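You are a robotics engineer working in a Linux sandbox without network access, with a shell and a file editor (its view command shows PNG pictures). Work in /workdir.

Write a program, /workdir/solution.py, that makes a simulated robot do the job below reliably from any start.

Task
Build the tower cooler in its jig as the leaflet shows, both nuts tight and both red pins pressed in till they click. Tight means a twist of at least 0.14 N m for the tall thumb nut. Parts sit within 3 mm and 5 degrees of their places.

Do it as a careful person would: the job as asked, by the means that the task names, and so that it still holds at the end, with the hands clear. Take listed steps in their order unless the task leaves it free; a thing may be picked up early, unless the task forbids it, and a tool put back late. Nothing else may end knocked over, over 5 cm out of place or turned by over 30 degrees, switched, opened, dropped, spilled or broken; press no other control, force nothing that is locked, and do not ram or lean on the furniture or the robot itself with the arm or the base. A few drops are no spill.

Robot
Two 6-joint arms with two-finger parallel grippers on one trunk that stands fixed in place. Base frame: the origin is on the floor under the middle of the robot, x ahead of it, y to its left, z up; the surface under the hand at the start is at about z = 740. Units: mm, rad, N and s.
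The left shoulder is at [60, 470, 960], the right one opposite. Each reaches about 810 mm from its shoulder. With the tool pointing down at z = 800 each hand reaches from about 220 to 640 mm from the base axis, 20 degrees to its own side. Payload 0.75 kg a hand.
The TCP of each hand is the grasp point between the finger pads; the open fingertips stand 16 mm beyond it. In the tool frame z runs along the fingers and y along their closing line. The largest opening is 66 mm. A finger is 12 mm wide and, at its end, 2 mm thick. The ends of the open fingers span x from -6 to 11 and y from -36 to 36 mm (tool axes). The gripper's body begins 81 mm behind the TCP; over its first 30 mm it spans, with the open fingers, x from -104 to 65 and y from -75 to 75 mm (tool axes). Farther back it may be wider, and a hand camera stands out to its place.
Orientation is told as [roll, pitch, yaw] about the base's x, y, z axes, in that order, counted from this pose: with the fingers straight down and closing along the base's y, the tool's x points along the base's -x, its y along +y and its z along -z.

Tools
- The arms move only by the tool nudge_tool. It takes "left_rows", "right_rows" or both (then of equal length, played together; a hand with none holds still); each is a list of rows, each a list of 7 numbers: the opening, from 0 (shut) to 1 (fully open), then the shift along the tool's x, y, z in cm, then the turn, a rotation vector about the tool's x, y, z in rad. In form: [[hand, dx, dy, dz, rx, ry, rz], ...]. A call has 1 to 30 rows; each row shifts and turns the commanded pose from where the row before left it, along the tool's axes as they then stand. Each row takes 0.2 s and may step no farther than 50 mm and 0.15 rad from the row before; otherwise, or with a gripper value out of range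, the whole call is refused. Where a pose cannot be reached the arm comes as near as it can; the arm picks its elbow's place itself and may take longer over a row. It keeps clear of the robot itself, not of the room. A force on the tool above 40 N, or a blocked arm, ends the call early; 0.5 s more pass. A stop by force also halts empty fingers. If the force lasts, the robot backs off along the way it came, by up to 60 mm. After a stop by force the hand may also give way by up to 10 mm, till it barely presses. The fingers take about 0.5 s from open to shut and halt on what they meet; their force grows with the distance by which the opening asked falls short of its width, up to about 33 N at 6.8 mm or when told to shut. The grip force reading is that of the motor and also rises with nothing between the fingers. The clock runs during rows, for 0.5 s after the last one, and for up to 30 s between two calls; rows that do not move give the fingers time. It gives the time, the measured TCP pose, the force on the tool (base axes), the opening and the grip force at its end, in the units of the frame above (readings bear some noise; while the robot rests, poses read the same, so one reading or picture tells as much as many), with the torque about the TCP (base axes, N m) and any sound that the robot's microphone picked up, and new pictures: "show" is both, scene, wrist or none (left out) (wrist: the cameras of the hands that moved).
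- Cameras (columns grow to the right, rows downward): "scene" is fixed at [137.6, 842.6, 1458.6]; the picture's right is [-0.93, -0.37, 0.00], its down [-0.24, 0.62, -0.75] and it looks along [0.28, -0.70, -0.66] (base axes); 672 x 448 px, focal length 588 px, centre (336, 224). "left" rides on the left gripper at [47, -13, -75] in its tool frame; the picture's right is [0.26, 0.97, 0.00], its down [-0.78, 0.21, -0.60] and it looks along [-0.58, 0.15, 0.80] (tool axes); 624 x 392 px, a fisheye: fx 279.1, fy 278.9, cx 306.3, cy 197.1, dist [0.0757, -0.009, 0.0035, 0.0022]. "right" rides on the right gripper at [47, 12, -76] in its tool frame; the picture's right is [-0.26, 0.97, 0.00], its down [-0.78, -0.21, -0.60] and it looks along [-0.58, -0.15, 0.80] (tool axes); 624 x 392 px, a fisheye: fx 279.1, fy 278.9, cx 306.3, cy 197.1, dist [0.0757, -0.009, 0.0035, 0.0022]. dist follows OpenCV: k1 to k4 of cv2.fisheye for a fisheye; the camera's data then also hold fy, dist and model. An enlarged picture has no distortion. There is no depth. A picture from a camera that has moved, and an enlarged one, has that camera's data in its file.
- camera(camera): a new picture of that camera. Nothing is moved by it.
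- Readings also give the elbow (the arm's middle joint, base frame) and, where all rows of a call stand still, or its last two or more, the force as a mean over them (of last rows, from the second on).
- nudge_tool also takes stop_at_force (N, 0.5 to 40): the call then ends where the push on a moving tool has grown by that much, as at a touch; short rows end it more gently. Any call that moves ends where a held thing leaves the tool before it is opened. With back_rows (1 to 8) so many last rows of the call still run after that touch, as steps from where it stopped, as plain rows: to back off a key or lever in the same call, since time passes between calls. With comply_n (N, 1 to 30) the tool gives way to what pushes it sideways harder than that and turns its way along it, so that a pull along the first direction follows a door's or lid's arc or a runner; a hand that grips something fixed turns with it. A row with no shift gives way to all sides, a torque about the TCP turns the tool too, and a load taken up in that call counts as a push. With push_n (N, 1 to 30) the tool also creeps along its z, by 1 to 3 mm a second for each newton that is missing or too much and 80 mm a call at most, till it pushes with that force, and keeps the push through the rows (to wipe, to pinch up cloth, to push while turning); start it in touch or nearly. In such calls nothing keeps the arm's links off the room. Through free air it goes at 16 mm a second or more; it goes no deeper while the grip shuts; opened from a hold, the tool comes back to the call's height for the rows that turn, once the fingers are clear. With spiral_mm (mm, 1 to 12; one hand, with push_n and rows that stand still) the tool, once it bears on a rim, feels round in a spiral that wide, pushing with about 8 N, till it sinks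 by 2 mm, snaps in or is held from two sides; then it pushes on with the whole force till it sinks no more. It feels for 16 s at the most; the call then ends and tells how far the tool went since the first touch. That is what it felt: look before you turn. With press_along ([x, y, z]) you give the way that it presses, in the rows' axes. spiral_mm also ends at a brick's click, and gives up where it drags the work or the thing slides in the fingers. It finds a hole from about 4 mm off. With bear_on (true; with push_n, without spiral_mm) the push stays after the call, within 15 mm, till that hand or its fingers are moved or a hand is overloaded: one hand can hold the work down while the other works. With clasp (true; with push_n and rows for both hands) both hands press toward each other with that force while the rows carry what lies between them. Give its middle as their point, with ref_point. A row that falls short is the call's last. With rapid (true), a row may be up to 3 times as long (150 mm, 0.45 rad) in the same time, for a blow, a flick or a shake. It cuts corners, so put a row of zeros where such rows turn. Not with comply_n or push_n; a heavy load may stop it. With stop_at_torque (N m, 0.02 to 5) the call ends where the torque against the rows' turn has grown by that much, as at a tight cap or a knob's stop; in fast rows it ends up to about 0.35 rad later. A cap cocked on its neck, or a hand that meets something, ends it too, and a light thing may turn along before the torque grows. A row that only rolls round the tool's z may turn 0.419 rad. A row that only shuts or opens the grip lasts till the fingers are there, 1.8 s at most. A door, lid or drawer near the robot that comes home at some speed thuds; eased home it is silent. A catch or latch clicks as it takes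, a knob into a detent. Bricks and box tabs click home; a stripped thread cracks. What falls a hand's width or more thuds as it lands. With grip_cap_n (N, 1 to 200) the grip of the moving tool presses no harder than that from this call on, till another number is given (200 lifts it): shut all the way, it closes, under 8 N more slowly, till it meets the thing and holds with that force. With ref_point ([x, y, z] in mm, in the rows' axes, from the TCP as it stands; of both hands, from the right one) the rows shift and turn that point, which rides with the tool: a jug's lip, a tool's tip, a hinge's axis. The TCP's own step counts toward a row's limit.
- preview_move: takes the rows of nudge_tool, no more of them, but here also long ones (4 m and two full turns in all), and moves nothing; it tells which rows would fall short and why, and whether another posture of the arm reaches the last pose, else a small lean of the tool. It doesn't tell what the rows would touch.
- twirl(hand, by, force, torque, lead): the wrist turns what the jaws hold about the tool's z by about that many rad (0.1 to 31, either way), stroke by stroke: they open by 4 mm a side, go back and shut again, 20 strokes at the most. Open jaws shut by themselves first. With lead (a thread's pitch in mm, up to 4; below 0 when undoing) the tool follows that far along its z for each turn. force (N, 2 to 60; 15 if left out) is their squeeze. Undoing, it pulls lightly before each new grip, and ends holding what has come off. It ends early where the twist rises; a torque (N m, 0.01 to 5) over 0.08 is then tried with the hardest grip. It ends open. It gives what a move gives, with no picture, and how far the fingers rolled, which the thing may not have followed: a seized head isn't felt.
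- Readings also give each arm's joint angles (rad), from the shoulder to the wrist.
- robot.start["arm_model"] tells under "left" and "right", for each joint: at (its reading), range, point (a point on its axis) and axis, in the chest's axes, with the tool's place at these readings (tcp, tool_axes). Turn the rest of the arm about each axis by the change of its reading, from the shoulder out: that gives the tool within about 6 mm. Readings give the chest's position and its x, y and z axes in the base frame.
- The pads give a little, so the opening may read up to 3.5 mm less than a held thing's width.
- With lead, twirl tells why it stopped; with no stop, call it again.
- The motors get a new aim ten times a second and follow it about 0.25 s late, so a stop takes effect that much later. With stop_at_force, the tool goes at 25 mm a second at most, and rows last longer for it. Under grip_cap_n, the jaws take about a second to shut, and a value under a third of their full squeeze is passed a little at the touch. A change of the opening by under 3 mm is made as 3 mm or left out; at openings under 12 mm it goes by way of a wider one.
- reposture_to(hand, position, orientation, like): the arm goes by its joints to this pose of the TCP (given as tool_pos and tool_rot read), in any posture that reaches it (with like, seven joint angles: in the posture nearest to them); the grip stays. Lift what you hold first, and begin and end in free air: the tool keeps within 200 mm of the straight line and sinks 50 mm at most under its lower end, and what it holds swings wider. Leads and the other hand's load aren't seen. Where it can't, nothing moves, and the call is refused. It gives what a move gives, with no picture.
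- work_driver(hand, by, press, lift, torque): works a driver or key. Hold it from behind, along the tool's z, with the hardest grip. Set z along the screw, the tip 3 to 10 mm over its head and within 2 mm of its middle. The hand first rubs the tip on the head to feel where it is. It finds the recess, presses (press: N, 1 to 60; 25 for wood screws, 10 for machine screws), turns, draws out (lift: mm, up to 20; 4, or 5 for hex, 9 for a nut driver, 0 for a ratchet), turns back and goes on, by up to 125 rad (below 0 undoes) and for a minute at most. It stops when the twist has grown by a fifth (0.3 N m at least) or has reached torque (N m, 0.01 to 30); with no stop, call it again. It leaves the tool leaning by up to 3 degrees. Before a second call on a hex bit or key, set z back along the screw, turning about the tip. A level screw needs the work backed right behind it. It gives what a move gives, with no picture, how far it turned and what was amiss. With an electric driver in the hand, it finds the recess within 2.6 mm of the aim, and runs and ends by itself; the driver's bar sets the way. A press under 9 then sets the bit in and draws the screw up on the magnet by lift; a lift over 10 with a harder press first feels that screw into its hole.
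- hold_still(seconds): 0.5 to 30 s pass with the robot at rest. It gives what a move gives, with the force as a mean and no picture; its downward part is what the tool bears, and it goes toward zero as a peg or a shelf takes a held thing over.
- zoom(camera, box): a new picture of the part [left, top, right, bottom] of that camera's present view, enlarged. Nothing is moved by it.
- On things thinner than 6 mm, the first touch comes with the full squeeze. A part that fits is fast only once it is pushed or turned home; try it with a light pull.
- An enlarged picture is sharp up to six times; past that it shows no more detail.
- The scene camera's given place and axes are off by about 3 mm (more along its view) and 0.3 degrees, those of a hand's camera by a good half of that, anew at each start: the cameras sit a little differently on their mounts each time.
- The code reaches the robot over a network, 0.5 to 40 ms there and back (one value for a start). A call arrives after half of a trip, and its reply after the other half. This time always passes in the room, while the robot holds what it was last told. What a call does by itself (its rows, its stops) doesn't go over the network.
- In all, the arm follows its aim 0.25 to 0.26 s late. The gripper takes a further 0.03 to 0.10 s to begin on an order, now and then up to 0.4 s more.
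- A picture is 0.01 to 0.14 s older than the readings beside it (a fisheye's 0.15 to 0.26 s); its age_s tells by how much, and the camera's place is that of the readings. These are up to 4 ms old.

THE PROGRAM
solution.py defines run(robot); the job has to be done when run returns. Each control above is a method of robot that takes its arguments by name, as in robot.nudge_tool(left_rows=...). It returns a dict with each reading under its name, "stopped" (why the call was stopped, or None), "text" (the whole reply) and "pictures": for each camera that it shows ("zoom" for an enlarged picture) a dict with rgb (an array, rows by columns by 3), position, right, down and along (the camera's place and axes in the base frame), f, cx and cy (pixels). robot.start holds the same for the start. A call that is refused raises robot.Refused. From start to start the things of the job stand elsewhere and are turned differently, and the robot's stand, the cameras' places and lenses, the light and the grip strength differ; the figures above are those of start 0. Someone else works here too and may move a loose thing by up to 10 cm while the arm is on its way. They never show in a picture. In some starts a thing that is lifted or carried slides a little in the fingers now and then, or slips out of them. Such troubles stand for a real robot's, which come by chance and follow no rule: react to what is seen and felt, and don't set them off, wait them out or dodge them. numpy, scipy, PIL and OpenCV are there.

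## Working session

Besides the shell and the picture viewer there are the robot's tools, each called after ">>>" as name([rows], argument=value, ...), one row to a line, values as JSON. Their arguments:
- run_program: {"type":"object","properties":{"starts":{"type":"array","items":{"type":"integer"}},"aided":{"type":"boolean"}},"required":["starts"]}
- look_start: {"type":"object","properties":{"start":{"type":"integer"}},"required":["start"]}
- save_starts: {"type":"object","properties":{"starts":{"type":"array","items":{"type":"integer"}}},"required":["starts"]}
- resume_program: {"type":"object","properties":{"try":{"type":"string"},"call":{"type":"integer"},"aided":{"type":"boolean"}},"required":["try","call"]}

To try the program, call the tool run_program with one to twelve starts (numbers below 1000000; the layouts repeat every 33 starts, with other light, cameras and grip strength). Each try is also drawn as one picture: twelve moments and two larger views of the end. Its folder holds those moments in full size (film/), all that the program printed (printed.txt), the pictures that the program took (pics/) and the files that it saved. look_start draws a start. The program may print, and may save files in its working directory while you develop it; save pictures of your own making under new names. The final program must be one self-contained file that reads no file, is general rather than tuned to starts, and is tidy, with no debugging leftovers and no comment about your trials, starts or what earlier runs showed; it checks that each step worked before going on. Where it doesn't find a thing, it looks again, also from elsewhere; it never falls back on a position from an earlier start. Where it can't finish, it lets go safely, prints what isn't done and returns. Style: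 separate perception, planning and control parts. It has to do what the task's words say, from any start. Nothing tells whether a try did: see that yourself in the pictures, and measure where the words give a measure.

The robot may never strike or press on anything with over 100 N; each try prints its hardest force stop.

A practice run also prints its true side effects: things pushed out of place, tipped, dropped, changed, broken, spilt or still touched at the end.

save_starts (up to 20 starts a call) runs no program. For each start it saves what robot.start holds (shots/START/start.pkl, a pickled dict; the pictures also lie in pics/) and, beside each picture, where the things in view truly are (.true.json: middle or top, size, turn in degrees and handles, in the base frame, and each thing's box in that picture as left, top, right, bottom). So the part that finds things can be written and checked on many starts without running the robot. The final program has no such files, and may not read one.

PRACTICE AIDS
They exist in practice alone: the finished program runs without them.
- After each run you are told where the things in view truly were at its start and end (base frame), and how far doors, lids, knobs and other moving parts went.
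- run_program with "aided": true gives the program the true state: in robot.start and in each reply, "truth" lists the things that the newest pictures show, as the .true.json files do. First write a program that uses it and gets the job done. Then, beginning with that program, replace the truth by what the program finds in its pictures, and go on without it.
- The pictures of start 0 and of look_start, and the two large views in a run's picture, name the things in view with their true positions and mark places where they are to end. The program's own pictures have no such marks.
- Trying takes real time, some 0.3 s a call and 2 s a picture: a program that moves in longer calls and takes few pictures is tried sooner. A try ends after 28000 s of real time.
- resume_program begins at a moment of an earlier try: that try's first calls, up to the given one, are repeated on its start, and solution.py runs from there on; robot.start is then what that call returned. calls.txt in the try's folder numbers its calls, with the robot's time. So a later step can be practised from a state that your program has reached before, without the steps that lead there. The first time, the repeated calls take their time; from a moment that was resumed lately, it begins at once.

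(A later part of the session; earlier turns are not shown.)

```bash
cd /workdir; ls; ls src dev; wc -l src/*.py solution.py; ls runs | tail -20; cat resume.txt 2>/dev/null
```

```text
dev
pics
resume.txt
runs
shots
solution.py
src
start0
v
dev:
build.py
ed.py
fit_al.pkl
fit_base.pkl
fit_block.pkl
fit_bridge.pkl
fit_cover.pkl
fit_cu.pkl
fit_fan.pkl
fit_jig.pkl
fit_nut.pkl
fit_rack.pkl
fitpin.py
ins.py
ins2.py
k1.py
k2.py
k3.py
k4.py
k5.py
kin0.py
kinfit.py
lg
lib.py
m2.py
meas.py
mont.py
names.py
old_i_job.txt
ortho.py
ovm.py
p1.py
p2.py
p3.py
p4.py
p5.py
shapefit.py
shapes0.py
stitch.py
t1.py
t10.py
t11.py
t12.py
t2.py
t3.py
t4.py
t5.py
t6.py
t7.py
t8.py
t9.py
vw.py
wr
x_body.py
x_dbg.py
x_fric.py
x_id.py
x_nut.py
x_nut2.py
x_pin.py
x_run1.py
x_survey.py
x_tq.py

src:
a_geometry.py
b_parts.py
c_kinematics.py
d_edges.py
e_world.py
e_x_find.py
e_y_tower.py
f_plan.py
g_arm.py
h_scout.py
i_handle.py
j_fasten.py
k_job.py
   233 src/a_geometry.py
   243 src/b_parts.py
    76 src/c_kinematics.py
   165 src/d_edges.py
   219 src/e_world.py
   325 src/e_x_find.py
    93 src/e_y_tower.py
   393 src/f_plan.py
   201 src/g_arm.py
   154 src/h_scout.py
   246 src/i_handle.py
    74 src/j_fasten.py
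   141 src/k_job.py
  2668 solution.py
  5231 total
015_start9
016_start7
017_start9
018_start4
019_start4
020_start4
021_start10
021_start4
021_start7
021_start9
022_start0
022_start1
022_start10
022_start16
022_start17
022_start2
022_start4
022_start7
022_start8
022_start9
/workdir/runs/015_start4/ck_05.pkl
```

```bash
cd /workdir; cat src/k_job.py; cat dev/x_run1.py src/x_run1.py 2>/dev/null; cat dev/x_dbg.py src/x_dbg.py 2>/dev/null; cat dev/build.py
```

```text
# =====================================================================================
# The job, step by step
# =====================================================================================

class Job:
    def __init__(self, robot):
        self.robot, self.world, self.to_do, self.done = robot, World(robot.start), leaflet_steps(), []
        self.arms = [Arm(robot, self.world, hand) for hand in self.world.hands]
        self.scout = Scout(self.world, self.arms)
        self.planner = Planner(self.world, self.scout.table)
        self.tower = self.handler = self.seat = self.trouble = None

    def persist(self, action, *args, tries=8):
        """Do the action; after a mishap, find out how things stand and do it again."""
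        self.trouble = None
        for _ in range(tries):
            try:
                if self.trouble:
                    self.recover()
                return action(*args)
            except (Mishap, self.robot.Refused) as trouble:
                print(f"{trouble}; trying again")
                debug("TROUBLE", repr(trouble))
                self.trouble = trouble
        raise Stuck(str(self.trouble))

    def recover(self):
        """Free the hands, and find what has gone astray."""
        astray = [self.trouble.thing] if isinstance(self.trouble, Misplaced) else []
        for arm in self.arms:
            if arm.parked or self.handler is None:
                continue
            load = arm.hand.load
            arm.reposture(arm.hand.reading)
            if load and not arm.holds():
                astray += self.account_for(load)
            self.handler.rise_clear(arm)
            if arm.hand.load:
                self.handler.lay_down(arm, load, self.planner.resting_poses(Room(self.world), load, load.middle()))
        for thing in astray:
            self.scout.find_again(thing)

    def account_for(self, thing):
        """A part that has slipped is looked for in its seat if it was over it; else it is astray."""
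        seat, T = self.seat or self.to_do[0], inv(self.tower.jig.T) @ thing.where()
        target = min(seat.T @ seat.kind.twins, key=lambda twin: norm(gap(twin, T)[3:]))
        if thing.kind is seat.kind and norm((T - target)[:2, 3]) < 4:
            self.tower.enter(seat, thing, target)
            return []
        self.world.forget(thing)
        return [thing]

    def loose(self, kind):
        """The parts of the kind that are still to be built in; one that is stuck in the jig comes first."""
        things = [thing for thing in self.world.all(kind) if thing not in self.tower.parts.values()]
        return [thing for thing in things if thing.parent is self.tower.jig] or things

    def make_way(self):
        """Move the parts that the growing tower would shut in to where they can be reached."""
        for index, seat in enumerate(self.to_do):
            if self.to_do[index - 1].kind is not seat.kind:
                for thing in self.loose(seat.kind):
                    move = self.planner.rescue(thing, seat, self.to_do[:index])
                    if move:
                        debug("RESCUE", thing.kind, thing.middle(), move.hand.name, move.target[:3, 3])
                        arm = self.scout.call(move.hand)
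                        self.handler.pick(arm, thing, move.grip)
                        self.handler.lay_down(arm, thing, [move.target])

    def fetch(self, seat):
        """Get a part for the seat into a grip in which it can be seated."""
        for _ in range(8):
            if not self.scout.seek(seat.kind, sum(other.kind is seat.kind for other in self.tower.parts) + 1):
                raise Stuck(f"no {seat.kind} was found")
            thing, move, direct = self.planner.choose(self.loose(seat.kind), seat)
            if move is None:
                self.handler.drag(thing)
                continue
            debug("MOVE", thing.kind, thing.middle(), move.hand.name, "direct" if direct else "relay", round(move.cost, 1), "lean", np.degrees(lean_of(thing.where() @ move.grip.T)).round(), np.degrees(lean_of(move.grip.T)).round())
            arm = self.scout.call(move.hand)
            self.handler.pick(arm, thing, move.grip)
            if direct:
                return arm, thing
            self.handler.lay_down(arm, thing, [move.target])
        raise Stuck(f"the {seat.kind} could not be brought within reach")

    def fit_part(self, seat):
        """Seat the part unless it is there, check it, and fasten it if it is a nut or a pin."""
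        handler, tower, self.seat = self.handler, self.tower, seat
        if seat not in tower.parts:
            handler.seat_part(*self.fetch(seat), seat)
        sits = handler.inspect(seat, seat.travel)
        if not sits and not seat.travel and tower.in_line(seat):
            handler.poke(seat, (4, 7))
            sits = handler.inspect(seat)
        if not sits and not (seat.travel and tower.in_line(seat)):
            tower.parts.pop(seat)
            raise Mishap(f"the {seat.kind} does not sit in its place")
        if seat.travel:
            (screw_down if seat.kind is NUT else press_home)(handler, seat)
            if not handler.inspect(seat) and gap(tower.parts[seat].home, tower.parts[seat].T)[2] > 4.5:
                raise Mishap(f"the {seat.kind} has not gone down")
        tower.settle(seat)

    def take_step(self, seat):
        """Fit a part, after checking the loose ones that it will shut in, and after a mishap the last one too."""
        if seat not in self.tower.parts:
            for other in self.done:
                if not other.travel and (seat.covers(other) or self.trouble and other is self.done[-1]):
                    self.fit_part(other)
        self.fit_part(seat)

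    def prepare(self):
        self.persist(self.scout.survey, tries=2)
        self.tower = Tower(self.world)
        self.handler = Handler(self.scout, self.planner, self.tower)
        self.persist(self.make_way)

    def build(self):
        self.prepare()
        while self.to_do:
            self.advance()

    def advance(self):
        for arm in self.arms:
            arm.clicks = 0
        self.persist(self.take_step, self.to_do[0])
        self.done.append(self.to_do.pop(0))

    def withdraw(self):
        """Put down what is still held, and take both hands away."""
        for arm in self.arms:
            try:
                if arm.hand.load:
                    self.trouble = None
                    self.recover()
                self.scout.park(arm)
            except (Mishap, Stuck, self.robot.Refused) as trouble:
                print(trouble)
def run(robot):
    robot=Spy(robot); job,fresh=begin(robot)
    try:
        if fresh:
            job.prepare()
            for h in job.world.hands: debug(h.name,np.degrees(h.offset.value),show(gap(h.given_mount,h.mount.T)))
        while job.to_do:
            checkpoint(job)
            job.advance()
            peek(job,'done',job.tower.jig.T[:3,3]+(0,0,70),110)
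        checkpoint(job)
    except Exception as e:
        debug(traceback.format_exc()); print(repr(e), 'at step', 19-len(job.to_do))
    try: job.withdraw()
    except Exception as e: debug(traceback.format_exc()); print(repr(e))
    finish()
import pickle, time, os, sys, traceback
np.set_printoptions(precision=2,suppress=True,linewidth=200)
_LOG=[None]; _ST=dict(calls=0,t=0.0,views=0,job=None,t0=time.time())
def debug(*a):
    if _LOG[0] is None: _LOG[0]=open('log.txt','w',buffering=1)
    print('[%d %.0f]'%(_ST['calls'],_ST['t']),*a,file=_LOG[0])
def show(d): return np.r_[d[:3],np.degrees(d[3:])].round(1)
def debug_view(world,v,tag):
    im=(255*(v.rgb/255.)**.7).astype('u1'); shown=[]
    for t in world.things:
        if t.kind is LEAFLET or (isinstance(t.parent,Hand) and t.parent is not v.hand): continue
        T=world.expect(v,t)[0]
        m=carry(T,t.shape.middle)
        if m[2]<0 or np.abs(v.pixels(m)-312).max()>312+t.shape.radius*v.f/max(m[2],20): continue
        shown.append((t.kind.name,T,'held' if t.parent is v.hand else t.parent and t.parent.kind.name))
        P,uv,n=edge_samples(v,t.shape,T,world.in_front(v,t.shape,T,(t,)),count=500,pitch=5)
        for x,y in uv.round().astype(int): im[y:y+2,x:x+1]=(0,255,0) if t.parent is v.hand else (255,0,255)
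    cv2.putText(im,'%d %s'%(_ST['calls'],tag),(4,16),0,.6,(255,255,0),2)
    os.makedirs('ov',exist_ok=True); _ST['views']+=1
    cv2.imwrite('ov/%04d_%s%d.jpg'%(_ST['calls'],tag,_ST['views']%10),im[...,::-1],[1,92])
    os.makedirs('raw',exist_ok=True)
    pickle.dump(dict(jpg=cv2.imencode('.jpg',v.rgb[...,::-1],[1,95])[1],f=v.f,centre=v.centre,at=v.at,things=shown,screens=[T for _,T,_ in v.screens],hand=v.hand.name,mount=v.hand.mount.T),open('raw/%04d_%s%d.pkl'%(_ST['calls'],tag,_ST['views']%10),'wb'))
class Spy:
    def __init__(self,robot): self.r=robot; self.start=robot.start; self.Refused=robot.Refused
    def __getattr__(self,name):
        def call(**k):
            out=getattr(self.r,name)(**k); _ST['calls']+=1; _ST['t']=out.get('t',_ST['t']); _ST['last']=out
            extra={a:b for a,b in out.items() if not a.startswith(('left_','right_','chest')) and a not in('t','text','pictures','truth','stopped') and 'joints allow' not in a and 'times; it' not in a and 'so far' not in a}
            if extra: debug('EXTRA',name,extra)
            if out.get('stopped'): debug('STOPPED',name,out['stopped'])
            return out
        return call
_KINDS={k.name:k for k in FIXTURES+PARTS}
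class _P(pickle.Pickler):
    def persistent_id(self,o):
        if isinstance(o,Spy): return ('robot',)
        if isinstance(o,Kind): return ('kind',o.name)
        if isinstance(o,type) and o.__name__ in globals() and globals()[o.__name__] is o and o.__module__==Kind.__module__: return ('class',o.__name__)
        for k in _KINDS.values():
            if o is k.shape: return ('shape',k.name)
    def reducer_override(self,o):
        c=type(o)
        if not isinstance(o,type) and c.__module__==Kind.__module__ and c is not Kind and hasattr(o,'__dict__') and not callable(o):
            return object.__new__,(c,),o.__dict__
        return NotImplemented
def save_state(job,name):
    for a in job.arms: a.reply={k:v for k,v in a.reply.items() if k not in('pictures','truth','arm_model')}
    with open(name,'wb') as f: _P(f).dump((job,_ST['calls']))
def load_state(name,robot):
    class U(pickle.Unpickler):
        def persistent_load(self,p): return robot if p[0]=='robot' else _KINDS[p[1]] if p[0]=='kind' else _KINDS[p[1]].shape if p[0]=='shape' else globals()[p[1]]
    job,_ST['calls']=U(open(name,'rb')).load()
    for h in job.world.hands: h.chain.offset=h.offset
    return job
def checkpoint(job):
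    n=19-len(job.to_do); save_state(job,'ck_%02d.pkl'%n); debug('CHECKPOINT',n,'call',_ST['calls'],'cpu %.0f'%time.process_time(),'wall %.0f'%(time.time()-_ST['t0']))

_ARM=[]
def debug_arm(a):
    _ARM.append((_ST['calls'],a.name,a.command.copy(),a.goal.copy(),a.hand.reading.copy(),a.heading.copy(),a.trailing(a.goal),a.reply[a.name+'_force'],a.reply[a.name+'_torque'],a.hand.load and a.hand.load.kind.name))
def upgrade(job):
    new=leaflet_steps(); n=19-len(job.to_do)
    job.tower.parts={next(q for q in new if q.kind is s.kind and norm((q.home-s.home)[:3,3])<2):t for s,t in job.tower.parts.items()}
    job.to_do,job.done,job.seat,job.trouble=new[n:],new[:n],None,None
    for t in job.world.things: t.__dict__.setdefault('tints',[])
    for a in job.arms: a.clicks=0
def begin(robot):
    """A fresh job, or the one named in resume.txt when the robot's clock has run."""
    if robot.start.get('t',0)>1:
        job=load_state(open('/workdir/resume.txt').read().strip(),robot); debug('RESUMED',len(job.to_do)); upgrade(job)
        for a in job.arms: a.reply=dict(a.reply,**robot.start)
        if not hasattr(job,'scene_lens'): job.scene_lens=pickle.load(open('/workdir/shots/%s/start.pkl'%open('/workdir/resume.txt').read().split('start')[1].split('/')[0],'rb'))['pictures']['scene']
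        return job,False
    job=Job(robot); job.scene_lens={k:v for k,v in robot.start['pictures']['scene'].items() if k!='rgb'}
    return job,True
def finish():
    pickle.dump(_ARM,open('arm.pkl','wb'))

def peek(job,tag,point,radius=60):
    import json
    lens=job.scene_lens
    C=camera_pose(lens); m=carry(inv(C),point); uv=m[:2]/m[2]*lens['f']+(lens['cx'],lens['cy']); h=radius*lens['f']/m[2]
    im=job.robot.zoom(camera='scene',box=[float(v) for v in (uv[0]-h,uv[1]-h,uv[0]+h,uv[1]+h)])['pictures']['zoom']['rgb']
    im=(255*(im/255.)**.8).astype('u1'); cv2.putText(im,'%d %s'%(_ST['calls'],tag),(4,16),0,.6,(255,255,0),2)
    os.makedirs('ov',exist_ok=True); cv2.imwrite('ov/%04d_peek.jpg'%_ST['calls'],im[...,::-1],[1,92])
"""build.py [driver.py]: concatenate src/*.py (and a dev driver) into solution.py"""
import glob, sys
text = ''.join(open(f).read() for f in sorted(glob.glob('/workdir/src/*.py')))
for f in sys.argv[1:]: text += '\n\n' + open('/workdir/dev/' + f).read()
compile(text, 'solution.py', 'exec')
open('/workdir/solution.py', 'w').write(text)
print(len(text.splitlines()), 'lines')
```

```bash
cd /workdir; cat src/g_arm.py src/h_scout.py
```

```text
# =====================================================================================
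# Control: moving one arm and taking its pictures
# =====================================================================================

class Arm:
    """Drives one hand by rows.

    A soft joint trails its command by an amount that hangs on the way it last moved, its
    `heading`. That amount is added to every command; `trim` learns what the model lacks."""

    STIFFNESS = np.array([100.0, 550, 450, 25, 70, 25])
    LEARNING = np.array([0.55, 0.35, 0.45, 0.5, 0.45, 0.5])

    def __init__(self, robot, world, hand):
        self.robot, self.world, self.hand, self.chain, self.name = robot, world, hand, hand.chain, hand.name
        self.opening, self.reply = FULL_OPENING, robot.start
        self.goal = self.turning_point = self.command = hand.reading
        self.heading, self.trim = np.ones(6), np.zeros((2, 6))
        self.parked, self.gripped, self.clicks = False, None, 0

    def take(self, reply):
        self.reply = reply
        self.clicks += any(sound in str(reply.get("heard")) for sound in ("snap", "click"))
        for hand in self.world.hands:
            hand.read(reply)
        self.world.moved(self.hand, self.hand.reading)
        return reply

    def holds(self):
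        """Whether the shut fingers still stand as far apart as when they gripped."""
        return self.opening == 0 and self.gripped is not None and self.hand.width > max(self.gripped - 2.5, 1.5)

    def band(self, reading):
        """How far the command has to lead each joint to move it back, and to move it ahead."""
        _, T, axes, points = self.chain.links(reading)
        weight = 1.6 + (points[2] - points[1] + T[:3, 3] - points[3]) @ np.cross(axes[1], UP) / 208
        return rad([[-0.12, -weight, -0.6, -0.1, -0.2, -0.15], [0.12, -0.12 * weight, -0.1, 0.1, 0.12, 0.15]]) + self.trim

    def trailing(self, reading):
        back, ahead = self.band(reading)
        return np.where(self.heading > 0, ahead, back)

    def command_for(self, reading):
        """The command that brings the joints on from the last goal to these readings."""
        travel = (reading - self.turning_point) * self.heading
        self.heading = np.where(travel < -rad(0.06), -self.heading, self.heading)
        self.turning_point = np.where((travel > 0) | (travel < -rad(0.06)), reading, self.turning_point)
        self.trim *= np.exp(-np.abs(reading - self.goal) * (3, 0.7, 1.5, 3, 3, 3))
        self.goal = reading
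        return reading + self.trailing(reading)

    def reposture(self, reading):
        """Go by the joints to these readings; that also makes the commanded pose known again."""
        command = self.command_for(reading)
        T = self.chain.pose(command)
        turn = Rotation.from_matrix(T[:3, :3] @ POINTING_DOWN).as_euler("xyz")
        self.take(self.robot.reposture_to(hand=self.name, position=T[:3, 3].tolist(), orientation=turn.tolist(),
                                          like=np.insert(command, 2, 0).tolist()))
        self.command = command

    def rows_to(self, commands):
        """Rows through the commands, split where a step would be too long."""
        rows, aim = [], self.chain.pose(self.command)
        for self.command in commands:
            start, end = aim, self.chain.pose(self.command)
            change = gap(start, end)
            longest = 0.148 if np.abs(change[:5]).max() > 1e-9 else 0.4
            parts = int(max(norm(change[:3]) / 49, norm(change[3:]) / longest)) + 1
            for part in range(1, parts + 1):
                row, aim = gap(aim, start @ step(change * part / parts)), start @ step(change * part / parts)
                rows.append([self.opening / FULL_OPENING, *(row[:3] / 10).tolist(), *row[3:].tolist()])
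        return rows

    def play(self, rows, **options):
        """Play the rows. A stop that the options do not ask for, a pose out of reach or a lost load is a mishap."""
        load = self.hand.load if self.holds() else None
        for first in range(0, len(rows), 30):
            reply = self.take(self.robot.nudge_tool(**{self.name + "_rows": rows[first:first + 30]}, **options))
            debug_arm(self)
            stop = reply["stopped"] or ("out of reach" if "out of reach" in reply["text"] else "")
            if stop or "push_n" in options:
                self.trim[:] = 0
                self.reposture(self.hand.reading)
            if load and (not self.holds() or "left the tool" in stop):
                self.gripped = None
                raise Mishap(f"the {load.kind} slipped out of the {self.name} hand")
            if stop and not ("stop_at_torque" in options and ("torque" in stop or "left the tool" in stop)):
                raise Mishap(f"the {self.name} arm was stopped: {stop}")
        return reply

    def send(self, commands):
        return self.play(self.rows_to(commands))

    def follow(self, path, speed=200.0, rest=0):
        """Move along true joint angles at this speed (mm/s), more slowly near both ends."""
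        self.parked = False
        path = np.array([self.goal] + [q - self.hand.error() for q in path])
        tools = [self.chain.pose(q) for q in path]
        steps = [gap(A, B) for A, B in zip(tools, tools[1:])]
        run = np.r_[0, np.cumsum([max(norm(s[:3]), 300 * norm(s[3:])) + 1e-6 for s in steps])]
        pace = np.minimum(0.2 * speed, 14 + 0.6 * np.minimum(run, run[-1] - run))
        time = np.r_[0, np.cumsum(np.diff(run) * 2 / (pace[1:] + pace[:-1]))]
        marks = np.linspace(0, time[-1], int(time[-1] + 0.8) + 1 + (time[-1] < 0.2))[1:]
        commands = [self.command_for(np.array([np.interp(mark, time, joint) for joint in path.T])) for mark in marks]
        return self.send(commands + commands[-1:] * rest)

    def planned(self):
        """The true joint angles that the arm was last sent to."""
        return self.goal + self.hand.error()

    def line(self, T, speed=100.0, rest=0):
        return self.follow(straight(self.chain, self.chain.pose(self.planned()), T), speed, rest)

    def travel(self, room, q, rest=1):
        opening = self.hand.width if self.hand.load else max(self.opening, self.hand.width)
        return self.follow(route(room, self.hand, self.planned(), q, opening), 200.0, rest)

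    def force(self):
        return np.array(self.reply[self.name + "_force"])

    def ease(self, T, learn=True):
        """One short step to T, making up for part of what the last one fell short by; gives the upward force."""
        if learn:
            self.trim[(self.heading > 0).astype(int), np.arange(6)] += self.LEARNING * (self.goal - self.hand.reading)
        self.send([self.command_for(self.chain.joints(T) - self.hand.error())])
        debug("  eased", self.hand.where()[:3, 3] - T[:3, 3], self.force()[2])
        return self.force()[2]

    def press(self, poses, forces):
        """Go through poses that the tool is about at, and push with these forces (base axes)."""
        commands = []
        for T, force in zip(poses, forces):
            self.goal = self.turning_point = self.chain.joints(T) - self.hand.error()
            torques = self.chain.slopes(self.goal)[:3].T @ (force @ T[:3, :3]) / 1000
            commands.append(self.goal + self.trailing(self.goal) + torques / self.STIFFNESS)
        return self.send(commands)

    def set_opening(self, opening, rows=1):
        self.opening, self.gripped = float(np.clip(opening, 0, FULL_OPENING)), None
        self.send([self.command] * rows)
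        self.gripped = self.hand.width

    def poise(self, T):
        """Tell each joint the middle of its friction at T, where rolling and gripping do not make it creep."""
        self.goal = self.turning_point = self.chain.joints(T) - self.hand.error()
        self.trim[:] = 0
        self.poised, self.drift = self.goal + self.band(self.goal).mean(0), np.zeros(6)

    def centre(self, T):
        """While poised, let the joints with little friction make up for part of the miss; gives that miss."""
        now, light = self.hand.where(), [0, 2, 3, 4]
        miss = carry(inv(now), carry(T, (0, 0, FINGER_TIP))) - (0, 0, FINGER_TIP)
        slopes = (adjoint(shift(z=-FINGER_TIP)) @ self.chain.slopes(self.hand.joints()))[:3, light]
        self.drift[light] = np.clip(self.drift[light] + 0.4 * np.linalg.pinv(slopes) @ miss, -rad(2), rad(2))
        debug("  centre", miss, np.degrees(self.drift), np.degrees(self.hand.reading - self.command))
        return norm(miss)

    def roll(self, opening, angle, **options):
        """While poised, set the opening and then roll to this angle; gives the reply."""
        aim = self.poised + self.drift + (0, 0, 0, 0, 0, self.chain.side * angle)
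        start = np.r_[aim[:5], self.command[5]]
        rows = self.rows_to([start]) if (start != self.command).any() else []
        if opening != self.opening:
            self.opening = opening
            rows += self.rows_to([start])
        self.goal = self.turning_point = np.r_[self.goal[:5], aim[5]]
        parts = int(abs(aim[5] - start[5]) / 0.22) + 1 if options else 1
        return self.play(rows + self.rows_to(np.linspace(start, aim, parts + 1)[1:]), **options)

    def twist(self):
        """The torque against a clockwise roll."""
        return -float(np.array(self.reply[self.name + "_torque"]) @ read_pose(self.reply, self.name)[:3, 2])

    def wipe(self, pull, push):
        """Keep pushing down with this force while the tool is shifted."""
        start, count = self.hand.where(), int(norm(pull) / 7) + 1
        commands = [self.command_for(self.chain.joints(shift(*(pull * k / count)) @ start) - self.hand.error()) for k in range(count + 1)]
        down = -UP @ self.chain.pose(self.command)[:3, :3]
        self.play(self.rows_to(commands[:1] * 4 + commands), push_n=push, press_along=down.tolist())

    def look(self, point, radius):
        """An enlarged picture of what lies within the radius of the point."""
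        hand, lens = self.hand, self.hand.lens
        seen = carry(inv(hand.where() @ hand.mount.T), point)
        depth = max(seen[2], 0.4 * norm(seen))
        half = float(np.clip(radius * norm(seen) / depth ** 2, 0.17, 0.9))
        rays = np.clip(seen[:2] / depth, half - 2, 2 - half) + half * np.array([[-1, 0], [1, 0], [0, -0.3], [0, 0.3]])
        K = np.array([[lens["f"], 0, lens["cx"]], [0, lens["fy"], lens["cy"]], [0, 0, 1.0]])
        uv = cv2.fisheye.distortPoints(rays[None], K, np.array(lens["dist"], float))[0]
        height, width = lens["rgb"].shape[:2]
        top = float(np.clip(uv[2, 1], 0, height - 12))
        box = [max(uv[0, 0], 0.0), top, min(uv[1, 0], width), np.clip(uv[3, 1], top + 12, height)]
        picture = self.robot.zoom(camera=self.name, box=[float(v) for v in box])["pictures"]["zoom"]
        view = View(picture, None)
        view.hand, view.reading = hand, self.chain.joints(camera_pose(picture) @ inv(hand.given_mount))
        view.screens = [(shape, inv(hand.mount.T) @ T, 2.0) for shape, T in fingers_at(hand.width)]
        hand.reading = view.reading
        self.world.aim_view(view)
        return view


# =====================================================================================
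# Control: looking round the table
# =====================================================================================

class Stuck(Exception):
    """The job cannot be finished."""


class Scout:
    """Moves the cameras about, to calibrate them on the jig and to find what is missing."""

    def __init__(self, world, arms):
        self.world, self.arms, self.table, self.charted = world, arms, TableMap(), False

    def room(self, apart=()):
        """Until the table is charted, all that may stand on it is kept clear of."""
        return Room(self.world, apart, TABLE if self.charted else TABLE + 125)

    def park(self, arm):
        side = arm.chain.side
        if not arm.parked:
            arm.opening = FULL_OPENING if arm.hand.width > 40 else arm.opening
            arm.travel(self.room(), arm.chain.joints(pose(rot_z(-side) @ POINTING_DOWN, (260, -470 * side, 1030))), 0)
            arm.parked = True

    def arm_of(self, hand):
        return self.arms[self.world.hands.index(hand)]

    def call(self, hand):
        """The hand's arm, with the other one out of its way."""
        for arm in self.arms:
            if arm.hand is not hand:
                self.park(arm)
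        return self.arm_of(hand)

    def visit(self, hand, point, distance, radius, unlike=()):
        """A view of the point from about that far, or None if the hand cannot get one."""
        q = viewpoint(self.room(), hand, point, distance, unlike)
        if q is None:
            return None
        arm = self.call(hand)
        arm.opening = FULL_OPENING
        arm.travel(self.room(), q)
        return arm.look(point, radius)

    def find_jig(self, hand):
        """Get the jig into a view of this hand, whose errors are not known yet."""
        world, side, earlier = self.world, -hand.chain.side, []
        for x, y in ((450, 0), (420, 60 * side), (480, 200 * side), (400, -120 * side), (500, 0)):
            point = world.all(JIG)[0].middle() if world.all(JIG) else np.array([x, y, TABLE])
            view = self.visit(hand, point, 340 if world.all(JIG) else 430, 170 if world.all(JIG) else 270, earlier)
            if view:
                earlier.append(hand.where())
                finder = Finder(world, view)
                if world.all(JIG) and finder.rejoin(world.all(JIG)[0]):
                    return earlier[-1:]
                if not world.all(JIG):
                    add_missing(world, [finder], [JIG])
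                    if world.all(JIG):
                        return earlier[-1:]
        raise Stuck("the jig was not found")

    def calibrate(self, hand):
        """Look at the jig from several sides, which shows the errors of the joints and of the camera's mount."""
        earlier, good = self.find_jig(hand), 0
        jig = self.world.all(JIG)[0]
        for _ in range(7):
            view = self.visit(hand, jig.middle(), 280, 120, earlier)
            if view and good < 3:
                earlier.append(hand.where())
                good += self.world.observe(view, jig, 0.55).score >= 0.55 or Finder(self.world, view).rejoin(jig)
                debug_view(self.world, view, "calibrate")
            if good == 3:
                return
        raise Stuck(f"the {hand.name} camera could not be calibrated")

    def stations(self, hand):
        """Points on the table from which a hand's half of it is seen."""
        middle, side = self.world.all(JIG)[0].T[:3, 3], -hand.chain.side
        return [middle + (x, side * y, 0) for x, y in ((-110, 130), (130, 130), (130, 400), (-110, 400))]

    def survey(self):
        world, finders = self.world, []
        for arm in self.arms:
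            arm.reposture(arm.hand.reading)
        for hand in world.hands:
            self.calibrate(hand)
            views = [self.visit(hand, point, 390, 240) for point in self.stations(hand)]
            finders += [Finder(world, view) for view in views if view]
        self.chart(finders)
        for finder in finders: debug_view(world, finder.view, "survey")
        for kind in (LEAFLET, RACK, BLOCK, *PARTS):
            if not self.seek(kind, kind.count, thorough=kind not in (LEAFLET, BLOCK)) and kind is RACK:
                raise Stuck("the pipe rack was not found")
        self.charted = True

    def chart(self, finders):
        """Enter in the world what these views show; once work has begun, a part may also have fallen over."""
        world = self.world
        for finder in finders:
            world.aim_view(finder.view)
            self.table.add(finder)
        foot = None if world.all(LEAFLET) else self.table.leaflet()
        if foot is not None:
            world.put(Thing(LEAFLET, foot), foot, on_table(foot, 4, 1))
        add_missing(world, finders, [RACK])
        add_pipes_in_rack(world, finders)
        add_missing(world, finders, [BLOCK, *(kind for kind in PARTS if self.charted or kind is not PIPE)], self.charted)
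        sort_plates(world, finders)
        self.riddles = [finder.view.on_level(uv.mean(0), TABLE + 8) for finder in finders
                        for uv, area in finder.blobs(finder.explained()) if area > 150]

    def scan(self, view):
        """Check the loose things that the view shows, drop those that are gone, and add the missing."""
        world, finder = self.world, Finder(self.world, view)
        for thing in [thing for thing in world.things if thing.parent is None and thing.kind in PARTS]:
            if finder.bareness(thing.shape, thing.T, thing) is not None:
                world.loosen(thing, on_table(thing.T, 1.5, 2, 0))
                fit = world.observe(view, thing, 0.45)
                if fit.score < 0.45 and (finder.bareness(thing.shape, thing.T, thing) or 0) > 0.45:
                    debug("gone", thing.kind, thing.T[:3, 3])
                    world.forget(thing)
        self.chart([finder])
        debug_view(world, view, "scan")

    def nearest_hand(self, point):
        return min(self.world.hands, key=lambda hand: norm(hand.chain.shoulder - point))

    def seek(self, kind, count, near=None, thorough=True):
        """Look till that many things of the kind are known, near a point first, then everywhere; gives whether they are."""
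        world, riddles = self.world, []
        for point in self.riddles:
            if self.table.carries(point) and all(norm(point - other) > 90 for other in riddles):
                riddles.append(point)
        everywhere = [(point, 380, 235) for hand in world.hands for point in self.stations(hand)]
        spots = [(near, 300, 185)] * 2 if near is not None else [(point, 300, 150) for point in riddles[:6]]
        earlier = {}
        for point, distance, radius in spots + (everywhere * 2 if thorough else everywhere[1::4]):
            if len(world.all(kind)) >= count:
                break
            hand, before = self.nearest_hand(point), earlier.setdefault(tuple(point), [])
            view = self.visit(hand, point, distance, radius, before or [hand.where()])
            if view:
                before.append(hand.where())
                self.scan(view)
        return len(world.all(kind)) >= count

    def find_again(self, thing):
        """Drop what is known of the thing, and look for it from its last place on."""
        if thing in self.world.things:
            self.world.forget(thing)
        self.seek(thing.kind, len(self.world.all(thing.kind)) + 1, thing.middle() * (1, 1, 0) + TABLE * UP)
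```

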